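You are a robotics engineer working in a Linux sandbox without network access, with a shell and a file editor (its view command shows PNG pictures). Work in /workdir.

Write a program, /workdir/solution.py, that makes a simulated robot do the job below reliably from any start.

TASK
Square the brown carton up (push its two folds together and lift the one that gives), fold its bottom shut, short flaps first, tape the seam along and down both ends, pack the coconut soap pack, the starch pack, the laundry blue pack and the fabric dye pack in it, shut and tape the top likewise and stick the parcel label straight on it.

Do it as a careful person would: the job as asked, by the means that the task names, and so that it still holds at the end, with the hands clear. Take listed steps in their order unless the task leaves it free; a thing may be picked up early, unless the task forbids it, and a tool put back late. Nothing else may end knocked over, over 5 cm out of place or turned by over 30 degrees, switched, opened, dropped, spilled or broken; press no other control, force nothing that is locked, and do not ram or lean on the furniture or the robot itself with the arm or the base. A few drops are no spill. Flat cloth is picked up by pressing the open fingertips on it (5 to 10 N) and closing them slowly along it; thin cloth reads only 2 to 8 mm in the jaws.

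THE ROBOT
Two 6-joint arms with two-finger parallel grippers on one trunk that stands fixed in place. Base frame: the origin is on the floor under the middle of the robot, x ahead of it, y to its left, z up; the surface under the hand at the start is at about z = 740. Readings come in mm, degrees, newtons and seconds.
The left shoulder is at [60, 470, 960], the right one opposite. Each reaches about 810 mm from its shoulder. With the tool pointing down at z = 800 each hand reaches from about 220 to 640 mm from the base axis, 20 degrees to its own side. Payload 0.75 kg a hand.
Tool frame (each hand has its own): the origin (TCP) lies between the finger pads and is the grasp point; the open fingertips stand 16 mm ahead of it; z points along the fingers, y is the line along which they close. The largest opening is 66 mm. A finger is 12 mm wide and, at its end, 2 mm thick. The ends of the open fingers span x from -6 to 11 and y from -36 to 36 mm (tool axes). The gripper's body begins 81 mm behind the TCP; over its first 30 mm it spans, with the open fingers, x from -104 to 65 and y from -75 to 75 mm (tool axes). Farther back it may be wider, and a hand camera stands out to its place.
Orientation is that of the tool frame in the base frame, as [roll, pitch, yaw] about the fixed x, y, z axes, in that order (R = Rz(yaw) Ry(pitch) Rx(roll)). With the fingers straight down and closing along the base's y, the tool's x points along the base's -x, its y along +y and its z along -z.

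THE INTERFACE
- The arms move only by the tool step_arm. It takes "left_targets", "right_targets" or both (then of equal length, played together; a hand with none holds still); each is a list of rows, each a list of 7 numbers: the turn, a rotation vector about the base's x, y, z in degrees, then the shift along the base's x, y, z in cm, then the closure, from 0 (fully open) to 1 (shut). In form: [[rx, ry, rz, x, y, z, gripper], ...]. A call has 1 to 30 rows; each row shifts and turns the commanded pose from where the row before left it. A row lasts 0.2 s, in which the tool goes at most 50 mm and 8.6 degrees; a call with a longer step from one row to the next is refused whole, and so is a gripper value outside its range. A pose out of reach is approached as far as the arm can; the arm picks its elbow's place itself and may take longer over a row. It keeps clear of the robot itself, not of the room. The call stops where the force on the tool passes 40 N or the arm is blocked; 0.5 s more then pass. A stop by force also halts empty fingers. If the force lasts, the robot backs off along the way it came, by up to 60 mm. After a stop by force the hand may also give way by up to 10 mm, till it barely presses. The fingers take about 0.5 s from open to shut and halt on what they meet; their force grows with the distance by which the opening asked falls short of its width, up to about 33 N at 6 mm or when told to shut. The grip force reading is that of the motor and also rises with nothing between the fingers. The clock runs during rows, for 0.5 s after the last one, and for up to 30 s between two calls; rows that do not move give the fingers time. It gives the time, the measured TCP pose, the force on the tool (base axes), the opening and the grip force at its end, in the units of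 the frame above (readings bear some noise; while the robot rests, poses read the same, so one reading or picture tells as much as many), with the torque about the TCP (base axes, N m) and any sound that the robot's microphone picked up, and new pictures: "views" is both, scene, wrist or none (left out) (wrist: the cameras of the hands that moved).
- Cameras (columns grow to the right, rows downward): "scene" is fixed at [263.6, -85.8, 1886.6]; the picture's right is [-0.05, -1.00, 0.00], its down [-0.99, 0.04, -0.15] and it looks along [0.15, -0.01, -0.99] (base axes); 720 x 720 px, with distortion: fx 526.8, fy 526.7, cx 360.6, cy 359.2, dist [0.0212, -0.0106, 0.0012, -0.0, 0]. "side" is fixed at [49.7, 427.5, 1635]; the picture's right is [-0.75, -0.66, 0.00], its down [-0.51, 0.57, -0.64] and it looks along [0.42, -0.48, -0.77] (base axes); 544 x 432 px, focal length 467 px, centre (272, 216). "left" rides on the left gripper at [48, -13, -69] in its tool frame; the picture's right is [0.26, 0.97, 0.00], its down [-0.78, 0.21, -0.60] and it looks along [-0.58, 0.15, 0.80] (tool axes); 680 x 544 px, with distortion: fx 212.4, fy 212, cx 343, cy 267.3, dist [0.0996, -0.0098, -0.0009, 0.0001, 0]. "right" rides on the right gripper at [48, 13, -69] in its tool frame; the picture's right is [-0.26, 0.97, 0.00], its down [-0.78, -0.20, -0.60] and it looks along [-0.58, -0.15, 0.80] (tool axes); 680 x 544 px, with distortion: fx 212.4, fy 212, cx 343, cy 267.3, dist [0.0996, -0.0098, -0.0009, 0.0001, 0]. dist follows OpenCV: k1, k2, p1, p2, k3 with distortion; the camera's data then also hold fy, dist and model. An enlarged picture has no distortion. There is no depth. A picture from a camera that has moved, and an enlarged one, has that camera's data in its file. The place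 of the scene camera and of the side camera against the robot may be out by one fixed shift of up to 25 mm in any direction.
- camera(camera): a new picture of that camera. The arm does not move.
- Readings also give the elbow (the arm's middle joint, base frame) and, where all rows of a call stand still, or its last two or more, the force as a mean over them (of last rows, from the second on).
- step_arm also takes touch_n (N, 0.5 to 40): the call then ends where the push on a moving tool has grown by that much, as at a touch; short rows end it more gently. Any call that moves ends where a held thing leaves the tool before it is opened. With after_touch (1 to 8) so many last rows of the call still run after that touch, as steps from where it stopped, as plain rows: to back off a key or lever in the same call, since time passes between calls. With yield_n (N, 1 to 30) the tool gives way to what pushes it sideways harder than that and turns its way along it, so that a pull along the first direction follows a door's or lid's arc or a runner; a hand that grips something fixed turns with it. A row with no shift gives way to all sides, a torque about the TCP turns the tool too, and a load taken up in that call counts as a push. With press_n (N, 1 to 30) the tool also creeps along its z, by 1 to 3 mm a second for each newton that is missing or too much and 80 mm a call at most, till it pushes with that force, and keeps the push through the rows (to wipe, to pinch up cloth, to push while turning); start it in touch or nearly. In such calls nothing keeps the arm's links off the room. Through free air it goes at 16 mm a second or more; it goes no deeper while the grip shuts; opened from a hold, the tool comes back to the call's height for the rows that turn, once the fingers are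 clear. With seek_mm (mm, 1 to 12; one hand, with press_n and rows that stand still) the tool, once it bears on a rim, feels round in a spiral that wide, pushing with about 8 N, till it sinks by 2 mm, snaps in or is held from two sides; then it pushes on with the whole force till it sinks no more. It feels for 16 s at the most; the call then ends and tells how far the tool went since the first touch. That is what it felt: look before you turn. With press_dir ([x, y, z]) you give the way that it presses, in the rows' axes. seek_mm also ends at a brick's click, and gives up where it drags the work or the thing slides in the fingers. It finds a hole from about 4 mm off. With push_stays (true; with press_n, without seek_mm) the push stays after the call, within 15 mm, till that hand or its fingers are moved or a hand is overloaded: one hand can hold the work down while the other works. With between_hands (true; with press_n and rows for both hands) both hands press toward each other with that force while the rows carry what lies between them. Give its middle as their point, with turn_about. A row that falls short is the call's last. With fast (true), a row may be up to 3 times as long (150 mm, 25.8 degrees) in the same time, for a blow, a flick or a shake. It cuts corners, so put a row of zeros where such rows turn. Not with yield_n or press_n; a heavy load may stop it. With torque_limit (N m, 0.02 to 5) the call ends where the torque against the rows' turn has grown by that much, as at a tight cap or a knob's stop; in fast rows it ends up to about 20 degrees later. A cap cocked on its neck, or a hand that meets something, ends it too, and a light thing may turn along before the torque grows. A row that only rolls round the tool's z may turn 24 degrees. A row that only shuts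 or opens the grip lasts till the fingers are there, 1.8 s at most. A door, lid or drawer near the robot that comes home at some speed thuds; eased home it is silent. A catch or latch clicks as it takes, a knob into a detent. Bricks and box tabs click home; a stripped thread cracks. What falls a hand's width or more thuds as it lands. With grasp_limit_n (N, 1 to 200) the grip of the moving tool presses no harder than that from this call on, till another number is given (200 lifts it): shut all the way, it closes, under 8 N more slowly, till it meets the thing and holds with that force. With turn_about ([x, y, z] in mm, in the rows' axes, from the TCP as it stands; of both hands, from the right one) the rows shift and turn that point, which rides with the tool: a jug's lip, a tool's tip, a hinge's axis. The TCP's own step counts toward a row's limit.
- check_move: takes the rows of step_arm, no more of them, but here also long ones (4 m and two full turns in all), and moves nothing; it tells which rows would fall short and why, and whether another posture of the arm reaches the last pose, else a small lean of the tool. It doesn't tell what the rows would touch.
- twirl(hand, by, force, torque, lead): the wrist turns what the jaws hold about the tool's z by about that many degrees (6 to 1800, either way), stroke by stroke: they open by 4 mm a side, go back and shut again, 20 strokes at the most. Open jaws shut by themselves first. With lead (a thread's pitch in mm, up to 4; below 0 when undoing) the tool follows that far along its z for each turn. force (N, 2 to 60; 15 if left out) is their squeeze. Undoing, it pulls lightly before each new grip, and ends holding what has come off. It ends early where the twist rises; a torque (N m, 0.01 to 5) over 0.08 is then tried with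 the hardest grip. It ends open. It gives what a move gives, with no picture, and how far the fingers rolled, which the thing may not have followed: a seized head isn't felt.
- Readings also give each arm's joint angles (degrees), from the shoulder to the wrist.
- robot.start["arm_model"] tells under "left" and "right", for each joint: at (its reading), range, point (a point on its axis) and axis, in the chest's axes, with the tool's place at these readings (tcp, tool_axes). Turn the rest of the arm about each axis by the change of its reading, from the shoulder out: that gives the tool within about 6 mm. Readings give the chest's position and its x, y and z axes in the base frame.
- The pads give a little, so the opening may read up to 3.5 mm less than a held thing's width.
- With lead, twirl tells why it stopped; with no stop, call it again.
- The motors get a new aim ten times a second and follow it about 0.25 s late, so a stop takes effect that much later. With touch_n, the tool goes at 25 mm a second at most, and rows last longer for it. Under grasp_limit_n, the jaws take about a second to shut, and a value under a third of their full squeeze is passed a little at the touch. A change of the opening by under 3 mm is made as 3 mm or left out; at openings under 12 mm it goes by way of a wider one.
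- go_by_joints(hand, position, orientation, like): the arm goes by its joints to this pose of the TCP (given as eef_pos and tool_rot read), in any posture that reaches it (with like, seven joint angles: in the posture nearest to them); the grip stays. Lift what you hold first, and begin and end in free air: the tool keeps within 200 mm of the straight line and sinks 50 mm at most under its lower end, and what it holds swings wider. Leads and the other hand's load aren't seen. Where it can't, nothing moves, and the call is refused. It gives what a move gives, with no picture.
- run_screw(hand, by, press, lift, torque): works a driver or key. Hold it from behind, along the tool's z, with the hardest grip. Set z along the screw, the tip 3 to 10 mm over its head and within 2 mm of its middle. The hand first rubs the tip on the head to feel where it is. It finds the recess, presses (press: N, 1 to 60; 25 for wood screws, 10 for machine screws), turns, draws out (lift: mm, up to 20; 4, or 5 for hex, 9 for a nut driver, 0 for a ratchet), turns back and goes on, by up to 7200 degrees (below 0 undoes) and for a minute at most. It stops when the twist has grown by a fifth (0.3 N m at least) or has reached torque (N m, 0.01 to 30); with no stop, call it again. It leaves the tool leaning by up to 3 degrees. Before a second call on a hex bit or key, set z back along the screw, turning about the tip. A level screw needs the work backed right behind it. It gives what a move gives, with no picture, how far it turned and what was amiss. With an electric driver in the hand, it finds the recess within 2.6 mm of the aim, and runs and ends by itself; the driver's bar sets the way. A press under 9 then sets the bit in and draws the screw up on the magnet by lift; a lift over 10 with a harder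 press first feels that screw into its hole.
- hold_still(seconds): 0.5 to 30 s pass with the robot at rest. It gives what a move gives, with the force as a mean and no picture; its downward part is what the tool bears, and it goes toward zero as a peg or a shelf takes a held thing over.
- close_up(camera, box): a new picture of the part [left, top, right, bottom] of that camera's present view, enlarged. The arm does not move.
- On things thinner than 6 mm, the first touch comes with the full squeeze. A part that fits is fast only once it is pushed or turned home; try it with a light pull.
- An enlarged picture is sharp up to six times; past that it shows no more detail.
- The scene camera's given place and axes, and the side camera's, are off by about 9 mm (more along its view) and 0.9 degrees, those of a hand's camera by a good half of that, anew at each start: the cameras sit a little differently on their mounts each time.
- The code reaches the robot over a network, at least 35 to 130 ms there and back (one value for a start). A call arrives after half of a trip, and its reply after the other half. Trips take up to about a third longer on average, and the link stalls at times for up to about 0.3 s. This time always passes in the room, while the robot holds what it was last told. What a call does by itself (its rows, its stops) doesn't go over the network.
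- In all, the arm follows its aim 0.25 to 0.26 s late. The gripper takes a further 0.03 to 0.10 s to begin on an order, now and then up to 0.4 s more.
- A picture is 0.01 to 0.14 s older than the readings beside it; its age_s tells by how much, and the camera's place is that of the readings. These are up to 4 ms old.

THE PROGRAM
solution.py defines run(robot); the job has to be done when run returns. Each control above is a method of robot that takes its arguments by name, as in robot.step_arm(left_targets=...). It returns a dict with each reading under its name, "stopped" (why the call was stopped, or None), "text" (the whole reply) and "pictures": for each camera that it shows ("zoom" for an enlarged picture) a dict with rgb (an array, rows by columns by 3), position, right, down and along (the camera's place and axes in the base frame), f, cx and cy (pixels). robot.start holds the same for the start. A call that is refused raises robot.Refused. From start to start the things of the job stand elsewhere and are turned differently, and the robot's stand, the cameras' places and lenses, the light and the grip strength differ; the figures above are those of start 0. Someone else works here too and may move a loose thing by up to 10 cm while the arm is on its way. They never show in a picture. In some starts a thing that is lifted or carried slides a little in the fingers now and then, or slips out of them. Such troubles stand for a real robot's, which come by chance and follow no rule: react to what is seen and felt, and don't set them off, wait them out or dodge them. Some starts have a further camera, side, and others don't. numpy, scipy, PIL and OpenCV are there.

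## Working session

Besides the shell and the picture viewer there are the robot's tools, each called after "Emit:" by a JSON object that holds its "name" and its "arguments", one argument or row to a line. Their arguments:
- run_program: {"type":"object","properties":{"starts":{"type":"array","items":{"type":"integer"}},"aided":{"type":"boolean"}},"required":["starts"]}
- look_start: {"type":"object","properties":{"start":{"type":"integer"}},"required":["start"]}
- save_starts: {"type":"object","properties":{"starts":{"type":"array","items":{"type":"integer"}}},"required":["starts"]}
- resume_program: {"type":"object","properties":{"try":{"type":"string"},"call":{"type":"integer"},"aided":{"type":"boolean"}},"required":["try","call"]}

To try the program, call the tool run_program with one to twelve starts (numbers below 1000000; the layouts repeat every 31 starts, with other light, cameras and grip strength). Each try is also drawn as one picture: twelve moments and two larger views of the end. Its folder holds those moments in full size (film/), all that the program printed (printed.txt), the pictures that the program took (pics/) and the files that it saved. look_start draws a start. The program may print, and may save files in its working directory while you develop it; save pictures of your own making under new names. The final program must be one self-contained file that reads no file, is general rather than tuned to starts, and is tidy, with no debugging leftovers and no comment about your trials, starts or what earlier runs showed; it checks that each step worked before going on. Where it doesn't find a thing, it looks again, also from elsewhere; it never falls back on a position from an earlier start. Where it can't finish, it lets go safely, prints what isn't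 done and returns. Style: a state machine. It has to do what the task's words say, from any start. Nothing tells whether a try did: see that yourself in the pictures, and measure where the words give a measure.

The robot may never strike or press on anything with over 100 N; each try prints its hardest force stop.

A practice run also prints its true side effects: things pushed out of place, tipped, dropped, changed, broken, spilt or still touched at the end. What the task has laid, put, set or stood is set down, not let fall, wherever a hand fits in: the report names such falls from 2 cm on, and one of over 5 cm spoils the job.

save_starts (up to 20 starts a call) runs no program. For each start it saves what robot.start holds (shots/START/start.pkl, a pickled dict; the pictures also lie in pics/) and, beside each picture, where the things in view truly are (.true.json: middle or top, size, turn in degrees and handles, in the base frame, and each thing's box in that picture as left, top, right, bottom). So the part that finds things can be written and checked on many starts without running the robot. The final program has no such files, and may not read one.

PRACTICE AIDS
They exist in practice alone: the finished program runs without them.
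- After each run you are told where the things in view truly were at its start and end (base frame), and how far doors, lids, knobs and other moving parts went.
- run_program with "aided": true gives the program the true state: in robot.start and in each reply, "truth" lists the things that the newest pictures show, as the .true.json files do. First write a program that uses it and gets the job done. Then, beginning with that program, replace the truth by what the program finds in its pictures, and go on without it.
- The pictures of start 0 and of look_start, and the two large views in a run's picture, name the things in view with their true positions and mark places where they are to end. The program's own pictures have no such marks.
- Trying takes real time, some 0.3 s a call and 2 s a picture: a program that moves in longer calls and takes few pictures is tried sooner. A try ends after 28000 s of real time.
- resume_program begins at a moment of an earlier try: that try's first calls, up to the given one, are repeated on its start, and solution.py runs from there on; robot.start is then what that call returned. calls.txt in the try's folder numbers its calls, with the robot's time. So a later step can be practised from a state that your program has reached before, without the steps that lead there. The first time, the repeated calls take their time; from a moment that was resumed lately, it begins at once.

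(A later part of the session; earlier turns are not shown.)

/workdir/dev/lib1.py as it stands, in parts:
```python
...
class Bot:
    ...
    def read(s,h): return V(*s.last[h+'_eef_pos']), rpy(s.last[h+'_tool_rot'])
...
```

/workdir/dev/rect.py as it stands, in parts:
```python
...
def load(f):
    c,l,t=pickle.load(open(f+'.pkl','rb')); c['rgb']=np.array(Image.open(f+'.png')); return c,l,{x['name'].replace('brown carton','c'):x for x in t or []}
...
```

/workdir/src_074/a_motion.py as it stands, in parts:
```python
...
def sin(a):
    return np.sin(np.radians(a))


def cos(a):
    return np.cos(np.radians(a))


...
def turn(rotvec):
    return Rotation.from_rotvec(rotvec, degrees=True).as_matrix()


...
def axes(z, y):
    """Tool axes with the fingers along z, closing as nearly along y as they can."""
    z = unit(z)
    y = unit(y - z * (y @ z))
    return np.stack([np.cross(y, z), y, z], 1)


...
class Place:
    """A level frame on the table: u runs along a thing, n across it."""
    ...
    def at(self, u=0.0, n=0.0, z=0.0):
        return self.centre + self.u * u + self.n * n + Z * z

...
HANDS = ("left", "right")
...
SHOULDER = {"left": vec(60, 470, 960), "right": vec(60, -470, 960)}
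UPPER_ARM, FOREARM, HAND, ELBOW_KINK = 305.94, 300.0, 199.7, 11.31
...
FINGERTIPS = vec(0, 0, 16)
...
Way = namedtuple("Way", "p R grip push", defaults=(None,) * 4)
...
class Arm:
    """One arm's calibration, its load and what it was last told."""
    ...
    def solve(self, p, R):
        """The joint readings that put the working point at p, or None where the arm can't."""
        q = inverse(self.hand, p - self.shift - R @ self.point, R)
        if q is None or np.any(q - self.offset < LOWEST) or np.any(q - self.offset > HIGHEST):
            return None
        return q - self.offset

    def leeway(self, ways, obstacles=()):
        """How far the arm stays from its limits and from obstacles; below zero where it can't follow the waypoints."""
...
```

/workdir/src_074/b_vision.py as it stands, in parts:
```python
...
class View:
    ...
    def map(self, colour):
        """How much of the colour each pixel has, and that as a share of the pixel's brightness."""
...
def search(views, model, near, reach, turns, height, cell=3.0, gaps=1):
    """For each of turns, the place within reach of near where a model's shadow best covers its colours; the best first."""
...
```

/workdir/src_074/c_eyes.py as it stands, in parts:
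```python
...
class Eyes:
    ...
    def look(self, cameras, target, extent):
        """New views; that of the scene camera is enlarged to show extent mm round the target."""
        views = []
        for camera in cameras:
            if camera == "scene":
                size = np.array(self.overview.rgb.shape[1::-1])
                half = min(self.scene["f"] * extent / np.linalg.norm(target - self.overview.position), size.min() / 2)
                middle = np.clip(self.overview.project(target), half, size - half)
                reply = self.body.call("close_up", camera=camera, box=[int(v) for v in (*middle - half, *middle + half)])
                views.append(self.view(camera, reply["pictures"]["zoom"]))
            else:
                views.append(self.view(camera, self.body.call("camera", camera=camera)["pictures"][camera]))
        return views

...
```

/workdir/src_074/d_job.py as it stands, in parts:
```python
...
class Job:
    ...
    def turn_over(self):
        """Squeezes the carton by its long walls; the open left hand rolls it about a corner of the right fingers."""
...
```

View /workdir/runs/074_start93/film.png

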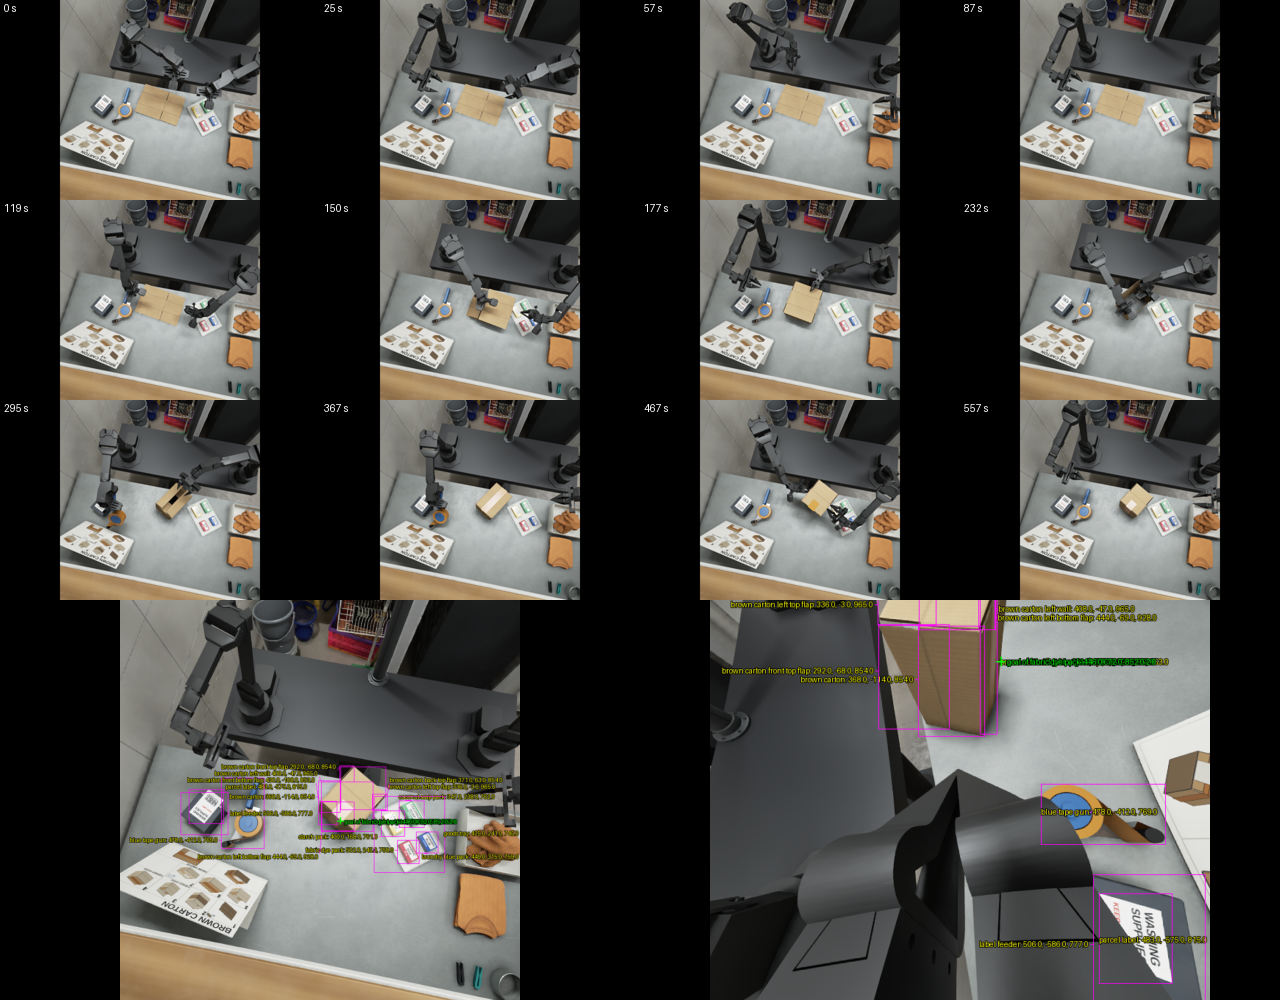

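```bash
cd /workdir; for s in 93 94 96 103; do echo $s; ls runs/074_start$s/film | tr '\n' ' '; echo; awk '{print $1,$2,$4}' runs/074_start$s/calls.txt | sed -n 195,262p | tr '\n' ';' | sed 's/step_arm/s/g; s/camera/c/g; s/close_up/z/g'; echo; done; cat dev/x5.py | tail -30; cat mont.py
```

```text
93
00_0s.png 01_25s.png 02_57s.png 03_87s.png 04_119s.png 05_150s.png 06_177s.png 07_232s.png 08_295s.png 09_367s.png 10_467s.png 11_557s.png 
195 392.6 c;196 392.7 c;197 399.3 s;198 404.6 s;199 404.6 z;200 404.8 c;201 404.9 c;202 407.5 s;203 408.3 s;204 409.1 s;205 409.9 s;206 412.3 s;207 414.2 s;208 421.0 s;209 423.4 s;210 426.2 s;211 429.6 s;212 432.2 s;213 435.3 s;214 435.4 z;215 435.5 c;216 435.6 c;217 441.1 s;218 441.3 c;219 446.5 s;220 446.6 z;221 446.8 c;222 446.9 c;223 452.6 s;224 452.6 z;225 452.8 c;226 452.9 c;227 455.5 s;228 456.3 s;229 458.8 s;230 460.2 s;231 466.8 s;232 469.2 s;233 472.1 s;234 475.5 s;235 478.1 s;236 481.1 s;237 481.2 z;238 481.3 c;239 481.4 c;240 483.6 s;241 483.6 z;242 483.8 c;243 483.9 c;244 490.4 s;245 490.5 z;246 490.6 c;247 490.7 c;248 497.2 s;249 497.3 z;250 497.4 c;251 497.5 c;252 499.6 s;253 499.7 z;254 499.8 c;255 499.9 c;256 506.4 s;257 506.5 z;258 506.6 c;259 506.7 c;260 513.3 s;261 513.4 z;262 513.5 c;
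94
00_0s.png 01_27s.png 02_57s.png 03_81s.png 04_107s.png 05_137s.png 06_182s.png 07_241s.png 08_302s.png 09_357s.png 10_446s.png 11_530s.png 
195 400.8 c;196 400.9 c;197 401.3 z;198 407.9 s;199 408.7 s;200 408.7 c;201 408.8 c;202 415.5 s;203 416.2 s;204 421.4 s;205 421.5 z;206 421.6 c;207 421.7 c;208 424.3 s;209 425.1 s;210 425.9 s;211 426.7 s;212 429.1 s;213 430.6 s;214 437.2 s;215 439.6 s;216 442.3 s;217 445.7 s;218 448.2 s;219 451.0 s;220 451.0 z;221 451.1 c;222 451.2 c;223 457.5 s;224 457.6 c;225 463.4 s;226 467.4 s;227 467.5 z;228 467.6 c;229 467.7 c;230 469.2 s;231 470.0 s;232 470.8 s;233 471.6 s;234 475.3 s;235 477.5 s;236 480.4 s;237 481.2 go_by_joints;238 482.1 go_by_joints;239 485.9 s;240 485.9 z;241 486.0 c;242 486.1 c;243 491.2 s;244 491.2 z;245 491.3 c;246 491.4 c;247 493.0 s;248 493.8 s;249 494.5 s;250 495.3 s;251 500.1 s;252 503.7 hold_still;253 506.2 s;254 510.4 s;255 510.5 z;256 510.6 c;257 510.7 c;258 511.6 z;259 511.7 c;260 511.8 c;261 512.7 z;262 512.8 c;
96
00_0s.png 01_25s.png 02_56s.png 03_79s.png 04_108s.png 05_139s.png 06_175s.png 07_222s.png 08_298s.png 09_351s.png 10_440s.png 11_525s.png 
195 393.4 s;196 398.8 s;197 398.9 z;198 399.0 c;199 403.6 s;200 403.7 z;201 403.8 c;202 403.9 c;203 404.4 z;204 411.0 s;205 411.9 s;206 412.0 c;207 412.1 c;208 418.7 s;209 424.1 s;210 424.1 z;211 424.2 c;212 424.3 c;213 427.1 s;214 427.9 s;215 428.7 s;216 429.5 s;217 431.9 s;218 433.4 s;219 440.1 s;220 442.4 s;221 445.1 s;222 448.5 s;223 451.0 s;224 453.8 s;225 453.9 z;226 454.0 c;227 454.1 c;228 460.9 s;229 460.9 c;230 467.6 s;231 471.1 s;232 471.2 z;233 471.3 c;234 471.4 c;235 473.0 s;236 473.8 s;237 474.6 s;238 475.4 s;239 480.2 s;240 483.8 hold_still;241 486.3 s;242 489.8 s;243 489.8 z;244 489.9 c;245 490.0 c;246 494.1 s;247 494.2 z;248 494.3 c;249 495.7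 s;250 497.1 s;251 497.2 c;252 500.0 s;253 500.8 s;254 501.6 s;255 502.4 s;256 503.6 s;257 507.8 s;258 510.2 s;259 510.2 z;260 510.4 c;261 510.6 z;262 510.7 c;
103
00_0s.png 01_25s.png 02_45s.png 03_77s.png 04_102s.png 05_134s.png 06_164s.png 07_205s.png 08_251s.png 09_318s.png 10_379s.png 11_457s.png 
195 390.4 s;196 390.5 z;197 390.6 c;198 390.7 c;199 393.2 s;200 394.0 s;201 394.8 s;202 395.5 s;203 397.9 s;204 399.2 s;205 405.9 s;206 408.2 s;207 410.9 s;208 414.2 s;209 416.6 s;210 419.4 s;211 419.4 z;212 419.5 c;213 419.6 c;214 425.3 s;215 425.4 c;216 430.6 s;217 434.6 s;218 434.7 z;219 434.8 c;220 434.8 c;221 436.4 s;222 437.1 s;223 437.9 s;224 438.7 s;225 443.4 s;226 447.0 hold_still;227 449.6 s;228 453.1 s;229 453.2 z;230 453.3 c;231 453.4 c;232 454.2 z;233 454.3 c;234 454.3 c;235 455.3 z;236 455.4 c;237 455.5 c;238 456.4 z;239 456.5 c;240 456.6 c;
class DevJob(Job): pass
for n in ('tape_far_end',): TRACE[n]=gunlog
def rolllog(job):
    s=job.body
    if s.aim('left')[0][2]<TABLE+92 or not s.arms['left'].push.any() or not s.truth: return
    e=job.eyes; e.keep=False; v=e.look(['scene'],vec(380,-20,900),230)[0]; e.keep=True; Image.fromarray(np.clip(v.rgb,0,255).astype('u1')).save(f'g{s.n:03d}.png')
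    c,u,w,n,skew=s.frame(); L=lambda h:np.array([u,n,w])@(s.pose(h)[0]-c); R=s.pose('left')[1]
    log('  roll',round(atan2(u[2],w[2])),'l',L('left').round(),'r',L('right').round(),'y.n',round(57*R[:,1]@n,1),'y',round(atan2(R[:,1]@w,R[:,1]@u)))
TRACE['turn_over']=rolllog
def run(robot): drive(robot,STATE)
import sys
from PIL import Image, ImageDraw
def mont(files,out,cols=2,w=None):
    ims=[Image.open(f).convert('RGB') for f in files]
    if w: ims=[i.resize((w,int(i.height*w/i.width)),Image.LANCZOS) for i in ims]
    cw=max(i.width for i in ims); ch=max(i.height for i in ims)
    rows=(len(ims)+cols-1)//cols
    W=Image.new('RGB',(cw*cols,ch*rows))
    for k,(i,f) in enumerate(zip(ims,files)):
        d=ImageDraw.Draw(i); t=f.split('/')[-1]
        d.rectangle((0,0,7*len(t),13),fill=(0,0,0)); d.text((2,1),t,fill=(255,255,0))
        W.paste(i,((k%cols)*cw,(k//cols)*ch))
    W.save(out)
if __name__=='__main__':
    mont(sys.argv[4:],sys.argv[1],int(sys.argv[2]),int(sys.argv[3]) or None)
```

```bash
cd /workdir; python3 - <<'EOF'
import glob,os
for s in (93,94,96,103):
    fs=sorted(glob.glob(f'runs/074_start{s}/pics/*.png')); print(s,[os.path.basename(f)[:-4].replace('_zoom','z').replace('_left','l').replace('_right','r') for f in fs if int(os.path.basename(f)[:3])>205])
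EOF
ls -d runs/068* runs/069*; for s in 65 72; do sed -n '/== turn_over/,/== check_turn/p' runs/069_start$s/log.txt | cut -c1-150; done
```

```text
93 ['221z', '222r', '224z', '225l', '226r', '227z', '231l', '232r', '235z', '236l', '237r', '251z', '252l', '253r', '256l', '258z', '259l', '260r', '262z', '263l', '264r', '276z', '277l', '278r', '280z', '281l', '282r', '284z', '285l', '286r', '289z', '290l', '291r', '293z', '294l', '295r', '297z', '298l', '299r', '301z', '302l', '303r', '305l', '308z', '309l', '310r', '312z', '313l', '314r', '316z', '317l', '318r', '320z', '321l', '322r', '324z', '325l', '326r', '328z', '329l', '330r']
94 ['206r', '226z', '227r', '230z', '231l', '232r', '233z', '236l', '237r', '241z', '242l', '243r', '258z', '259l', '260r', '262l', '265z', '266l', '267r', '279z', '280l', '281r', '283z', '284l', '285r', '295z', '296l', '297r', '298z', '299l', '300r', '301z', '302l', '303r', '305z', '306l', '307r', '310z', '311l', '312r']
96 ['206z', '210z', '213r', '233z', '234r', '236z', '237l', '238r', '239z', '243l', '244r', '247z', '248l', '249r', '263z', '264l', '265r', '267l', '271z', '272l', '273r', '282z', '283l', '284r', '287z', '288l', '291l', '299z', '300r', '301z', '302r', '304z', '305r', '306z', '307r', '308z', '309r', '310z', '311r', '312z', '313r']
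103 ['218z', '219r', '221z', '222l', '223r', '224z', '227l', '228r', '231z', '232l', '233r', '247z', '248l', '249r', '252l', '255z', '256l', '257r', '267z', '268l', '269r', '270z', '271l', '272r', '273z', '274l', '275r', '276z', '277l', '278r']
runs/068_start63
runs/069_start39
runs/069_start65
runs/069_start70
runs/069_start71
runs/069_start72
runs/069_start73
runs/069_start77
runs/069_start79
runs/069_start88
runs/069_start89
runs/069_start90
runs/069_start91
== turn_over @211 t425
 conf#215 carton [382 -35] -32 [91 85 84 85 88] s0.87 d0.2 err [0.1 0.2] -0.8 | bB91 bW89 fB91 lB102 lW91 rB101 rW91
#216 l p[434 47 837] e[0 -1 1] F[-12 6 4] g36 r p[330 -112 835] e[-2 2 -1] F[-5 -4 5] g0
#220 l p[426 36 836] e[-1 0 0] F[16 13 -7] g36 r p[341 -101 839] e[1 1 3] F[-14 -17 5] g0
 roll 180 l [3. 165. 30.] r [5. 4. 27.] y.n -1.0 y -180
#222 l p[423 35 873] e[-4 -1 -3] F[7 15 -6] g36 r p[339 -102 877] e[0 0 1] F[-8 -14 -9] g0
 roll 180 l [1. 165. 28.] r [6. 4. 28.] y.n -0.6 y -179
#225 l p[408 60 946] e[-4 0 1] F[12 14 -5] g36 r p[336 -81 944] e[-1 0 -1] F[-13 -21 0] g0
 roll 19 l [2. 161. 30.] r [-5. 3. 30.] y.n 0.8 y 162
#227 l p[430 48 841] e[1 -4 3] F[14 11 1] g36 r p[340 -83 840] e[-1 0 2] F[-8 -10 5] g0
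 roll 1 l [-14. 164. 26.] r [-13. 4. 27.] y.n 0.8 y 178
#229 l p[439 65 824] e[2 1 1] F[-7 2 2] g36 r p[335 -96 826] e[2 0 3] F[8 7 -8] g0
#230 l p[448 79 957] e[1 0 2] F[-1 0 -6] g36 r p[327 -109 959] e[2 0 4] F[0 2 -8] g0
== check_turn @230 t459
== turn_over @197 t407
 conf#201 carton [380 -34] -33 [92 87 90 91 88] s0.79 d0.2 err [-0.2 -0.5] 0.1 | bB91 bW89 fB91 lB100 lW91 rB96 rW91
#202 l p[435 45 842] e[2 -2 6] F[2 1 4] g36 r p[327 -115 836] e[-1 -2 0] F[-6 -5 5] g0
#205 l p[422 30 830] e[-4 -4 -6] F[14 10 -3] g36 r p[334 -100 837] e[-2 1 1] F[-16 -19 5] g0
 roll 180 l [-2. 156. 36.] r [-2. -1. 29.] y.n -0.2 y -179
#207 l p[419 31 870] e[-7 -3 -6] F[7 15 -7] g36 r p[334 -100 874] e[-2 1 -2] F[-9 -14 -10] g0
 roll 180 l [-4. 156. 29.] r [-1. -1. 30.] y.n 0.2 y -179
#210 l p[408 57 945] e[-4 -2 0] F[15 11 -7] g36 r p[334 -79 943] e[-3 2 -2] F[-12 -20 0] g0
 roll 18 l [4. 152. 26.] r [0. -2. 23.] y.n 0.5 y 162
#212 l p[425 48 838] e[-4 -5 0] F[-8 22 4] g36 r p[338 -81 840] e[-3 2 2] F[-5 -10 6] g0
 roll 1 l [-6. 154. 27.] r [-6. -1. 24.] y.n -0.2 y 179
#214 l p[438 65 822] e[1 0 -1] F[-16 8 5] g36 r p[331 -96 822] e[-2 0 -1] F[8 7 -8] g0
#215 l p[447 80 950] e[0 1 -5] F[-1 0 -7] g36 r p[325 -107 956] e[0 1 1] F[0 2 -7] g0
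== check_turn @215 t441
```

```bash
cd /workdir; R=runs/074_start; python3 mont.py v/a.png 4 380 ${R}93/pics/235_zoom.png ${R}94/pics/241_zoom.png ${R}96/pics/247_zoom.png ${R}103/pics/231_zoom.png ${R}93/pics/251_zoom.png ${R}94/pics/258_zoom.png ${R}96/pics/263_zoom.png ${R}103/pics/247_zoom.png ${R}93/pics/256_left.png ${R}94/pics/262_left.png ${R}96/pics/267_left.png ${R}103/pics/252_left.png; python3 mont.py v/b.png 3 500 ${R}93/film/10_467s.png ${R}94/film/10_446s.png ${R}96/film/10_440s.png
```

```text
(no output)
```

View /workdir/v/a.png

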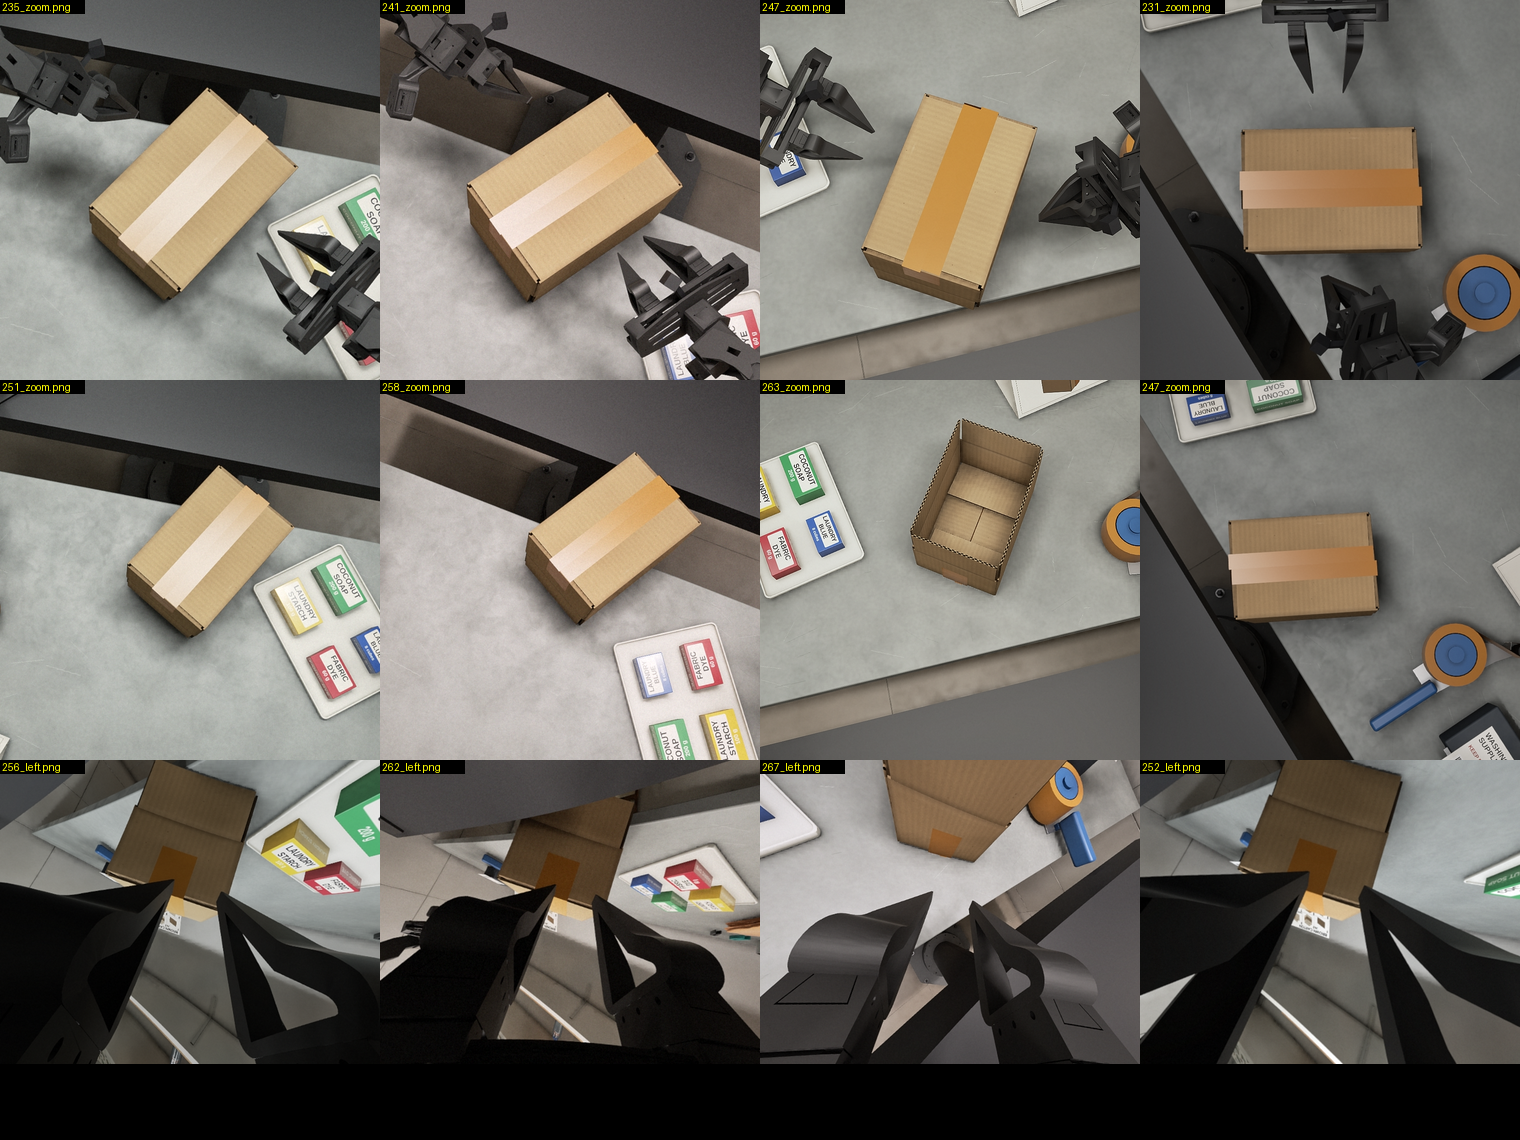

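View /workdir/v/b.png

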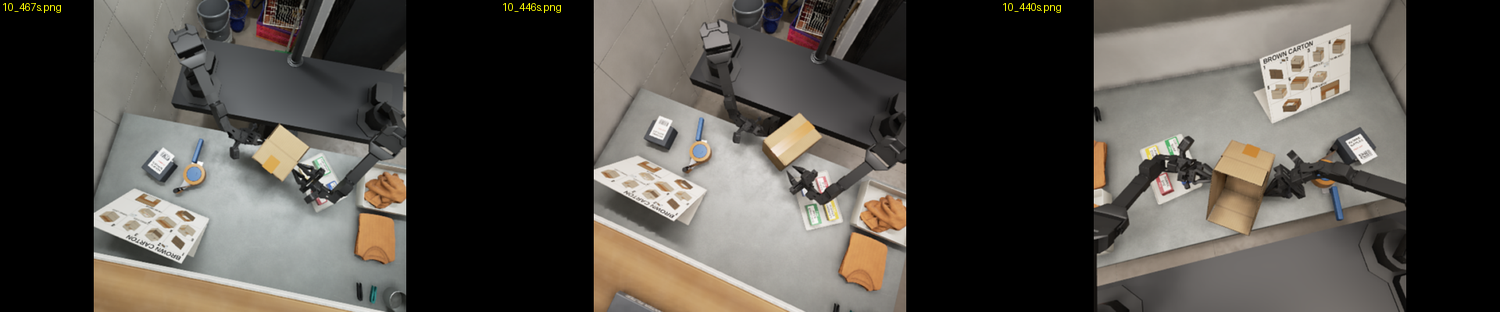

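```bash
cd /workdir; cat > v/t1.py <<'EOF'
import glob
exec(''.join(open(f).read() for f in sorted(glob.glob('/workdir/src/*.py'))))
np.set_printoptions(precision=0,suppress=True,linewidth=160)
wall=78.5
def hold(P,z,lean,roll,sg,gap=0.):
    aim=-P.n*sin(lean)-Z*cos(lean)
    left=Way(P.at(0,wall+gap+8.5*cos(lean),z),axes(aim,turn(P.n*roll)@-P.u))
    slant=-0.55*P.u-0.78*Z; k=np.interp(lean,[66,90],[1,0])
    right=Way(P.at(0,-wall-gap-2*k,z),axes(P.n+slant*k,turn(P.n*roll)@slant*sg))
    return left,right
arms=[Arm(h) for h in HANDS]
for a in arms: a.point=FINGERTIPS+X*2.5
for K in (Place(385,-70,-42),Place(385,-35,-33)):
 for x,h in ((375,-28),(385,-18),(385,-8),(400,-12),(420,-15)):
  A=Place(x,-15,h); S=Place(385,-15,-31)
  for way in (1,-1):
   for sg in (1,-1):
    P=[hold(K,96,60,0,sg),hold(K,136,60,0,sg),hold(K,195,70,0,sg)]+[hold(A,205,90,way*a,sg) for a in (0,45,90,135,180)]+[hold(S,150,72,180,sg),hold(S,83,66,180,sg),hold(S,215,55,180,sg,30)]
    L=[a.leeway([p[i] for p in P]) for i,a in enumerate(arms)]
    if min(L)>-20:
        print(K.heading,x,h,way,sg,np.round(L))
        if (x,h)==(385,-18):
          for p in P: print('    ',*[a.solve(w.p,w.R) for a,w in zip(arms,p)])
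EOF
python3 v/t1.py
```

```text
(no output)
```

```bash
cd /workdir; sed -i 's/if min(L)>-20:/if L[0]>-20 and K.heading==-42:/; s/print(.    .,\*\[a.solve(w.p,w.R) for a,w in zip(arms,p)\])/print("    ",*[inverse(a.hand,w.p-w.R@a.point,w.R) for a,w in zip(arms,p)])/' v/t1.py; python3 v/t1.py
```

```text
(no output)
```

```bash
cd /workdir; sed -i 's/if L\[0\]>-20 and K.heading==-42:/if K.heading==-42 and (x,h)==(385,-18):/' v/t1.py; python3 v/t1.py
```

```text
-42 385 -18 1 1 [-100. -100.]
     None [ 36.  18. 135. 120.  38. 162.]
     None [ 36.  10. 135. 109.  35. 175.]
     None [  38.   -0.  135.  106.   31. -177.]
     [26. 41. 91. 96. 84. 47.] [ 37.  21. 134. 142.  70. 140.]
     [26. 41. 92. 96. 84. 92.] [  37.   21.  134.  142.   69. -175.]
     [ 26.  41.  92.  96.  84. 137.] [  37.   21.  133.  142.   70. -129.]
     [  26.   41.   92.   96.   84. -178.] [ 36.  22. 133. 142.  70. -85.]
     [  26.   41.   91.   96.   84. -132.] [ 36.  22. 133. 142.  70. -40.]
     [  27.   50.   69.   72.   85. -119.] [ 38.  17. 126. 110.  40.  -9.]
     [  28.   55.   69.   68.   79. -123.] [ 37.  27. 121. 103.  41.  -8.]
     [  27.   40.   64.   55.   86. -104.] [ 35.   4. 123.  77.  43.  25.]
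-42 385 -18 1 -1 [-100. -100.]
     None [ 35.  19. 135. 119.  39. -18.]
     None [ 35.  11. 135. 109.  35.  -5.]
     None [ 37.   1. 136. 106.  32.   3.]
     [26. 41. 91. 96. 84. 47.] [ 36.  22. 133. 142.  70. -40.]
     [26. 41. 92. 96. 84. 92.] [ 37.  22. 133. 142.  70.   5.]
     [ 26.  41.  92.  96.  84. 137.] [ 37.  22. 134. 142.  70.  50.]
     [  26.   41.   92.   96.   84. -178.] [ 37.  21. 134. 143.  70.  95.]
     [  26.   41.   91.   96.   84. -132.] [ 37.  21. 134. 142.  70. 140.]
     [  27.   50.   69.   72.   85. -119.] [ 38.  16. 126. 110.  40. 172.]
     [  28.   55.   69.   68.   79. -123.] [ 37.  27. 122. 103.  41. 173.]
     [  27.   40.   64.   55.   86. -104.] [  35.    3.  123.   77.   42. -154.]
-42 385 -18 -1 1 [-100. -100.]
     None [ 36.  18. 135. 120.  38. 162.]
     None [ 36.  10. 135. 109.  35. 175.]
     None [  38.   -0.  135.  106.   31. -177.]
     [26. 41. 91. 96. 84. 47.] [ 37.  21. 134. 142.  70. 140.]
     [26. 41. 91. 96. 84.  2.] [ 37.  21. 134. 143.  70.  95.]
     [ 26.  41.  91.  96.  84. -42.] [ 37.  22. 134. 142.  70.  50.]
     [ 26.  41.  91.  96.  84. -87.] [ 37.  22. 133. 142.  70.   5.]
     [  26.   41.   91.   96.   84. -132.] [ 36.  22. 133. 142.  70. -40.]
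     [  27.   50.   69.   72.   85. -119.] [ 38.  17. 126. 110.  40.  -9.]
     [  28.   55.   69.   68.   79. -123.] [ 37.  27. 121. 103.  41.  -8.]
     [  27.   40.   64.   55.   86. -104.] [ 35.   4. 123.  77.  43.  25.]
-42 385 -18 -1 -1 [-100. -100.]
     None [ 35.  19. 135. 119.  39. -18.]
     None [ 35.  11. 135. 109.  35.  -5.]
     None [ 37.   1. 136. 106.  32.   3.]
     [26. 41. 91. 96. 84. 47.] [ 36.  22. 133. 142.  70. -40.]
     [26. 41. 91. 96. 84.  2.] [ 36.  22. 133. 142.  70. -85.]
     [ 26.  41.  91.  96.  84. -42.] [  37.   21.  133.  142.   70. -129.]
     [ 26.  41.  91.  96.  84. -87.] [  37.   21.  134.  142.   69. -175.]
     [  26.   41.   91.   96.   84. -132.] [ 37.  21. 134. 142.  70. 140.]
     [  27.   50.   69.   72.   85. -119.] [ 38.  16. 126. 110.  40. 172.]
     [  28.   55.   69.   68.   79. -123.] [ 37.  27. 122. 103.  41. 173.]
     [  27.   40.   64.   55.   86. -104.] [  35.    3.  123.   77.   42. -154.]
```

```bash
cd /workdir; python3 - <<'EOF'
import glob,re
exec(''.join(open(f).read() for f in sorted(glob.glob('/workdir/src/*.py'))))
a=Arm('left'); a.point=FINGERTIPS+X*2.5
out=[]
for f in sorted(glob.glob('runs/06[4-9]*/log.txt')):
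    t=open(f).read(); m=re.search(r'== turn_over.*\n(?:.*\n){0,2}? conf#\d+ carton \[(\d+) +(-?\d+)\] (-?\d+)',t)
    if m:
        K=Place(*map(float,m.groups())); aim=-K.n*sin(60)-Z*cos(60); R=axes(aim,-K.u); p=K.at(0,83,96)-R@a.point-R[:,2]*HAND
        out.append((round(np.linalg.norm(p-SHOULDER['left'])),int(f.split('start')[1].split('/')[0])%31,m.groups()))
for o in sorted(out)[-12:]: print(o)
print(len(out),sorted(out)[0])
EOF
```

```text
(547, 4, ('381', '-39', '-33'))
(547, 22, ('386', '-30', '-33'))
(548, 0, ('384', '-35', '-33'))
(548, 16, ('374', '-35', '-35'))
(549, 8, ('382', '-42', '-33'))
(549, 23, ('383', '-31', '-34'))
(550, 12, ('377', '-42', '-34'))
(551, 13, ('373', '-33', '-36'))
(552, 2, ('382', '-37', '-34'))
(552, 8, ('382', '-37', '-34'))
(553, 28, ('378', '-37', '-35'))
(553, 30, ('378', '-38', '-35'))
44 (490, 14, ('381', '22', '-27'))
```

```bash
cd /workdir; cat > dev/judge.py <<'EOF'
"""judge.py run starts...: per seam check of a tidy run: scene zoom, far end, near end; then the last zoom -> v/a.png"""
import sys,glob,os,json,numpy as np
from PIL import Image,ImageDraw
run,starts=sys.argv[1],sys.argv[2:]; S=190; rows=[]
def aim(f):
    im=Image.open(f).convert('RGB'); j=json.load(open(f[:-3]+'json'))
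    a=np.array(im,float); g=(a/255)**.65*255; im=Image.fromarray(g.astype('u1'))
    r=np.array(j['right']); d=np.array(j['down']); ang=np.degrees(np.arctan2(r[2],-d[2]))
    c=(340,200); im=im.rotate(ang,Image.BICUBIC,center=c); return im.crop((c[0]-135,c[1]-135,c[0]+135,c[1]+135))
for s in starts:
    P={int(os.path.basename(f)[:3]):f for f in glob.glob(f'runs/{run}_start{s}/pics/*.png') if not os.path.basename(f).startswith('000')}
    kind=lambda n:P.get(n,'').split('_')[-1][:-4]; row=[]
    for n in sorted(P):
        if kind(n)=='left' and kind(n+1)=='right' and kind(n-1)!='zoom':
            z=max(k for k in P if k<n and kind(k)=='zoom'); row+=[(Image.open(P[z]),z),(aim(P[n]),n),(aim(P[n+1]),n+1)]
    z=max(k for k in P if kind(k)=='zoom'); im=Image.open(P[z]); w=im.width; row.append((im.crop((w*.25,w*.25,w*.75,w*.75)),z)); rows.append((s,row))
W=Image.new('RGB',(S*max(len(r) for _,r in rows),S*len(rows)))
for i,(s,row) in enumerate(rows):
    for j,(im,n) in enumerate(row):
        im=im.convert('RGB').resize((S,S),Image.LANCZOS); ImageDraw.Draw(im).text((2,1),f'{s}:{n}',fill=(255,255,0)); W.paste(im,(j*S,i*S))
W.save('v/a.png')
EOF
python3 dev/judge.py 074 95 97 98 99 100 101 102 104
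```

```text
(no output)
```

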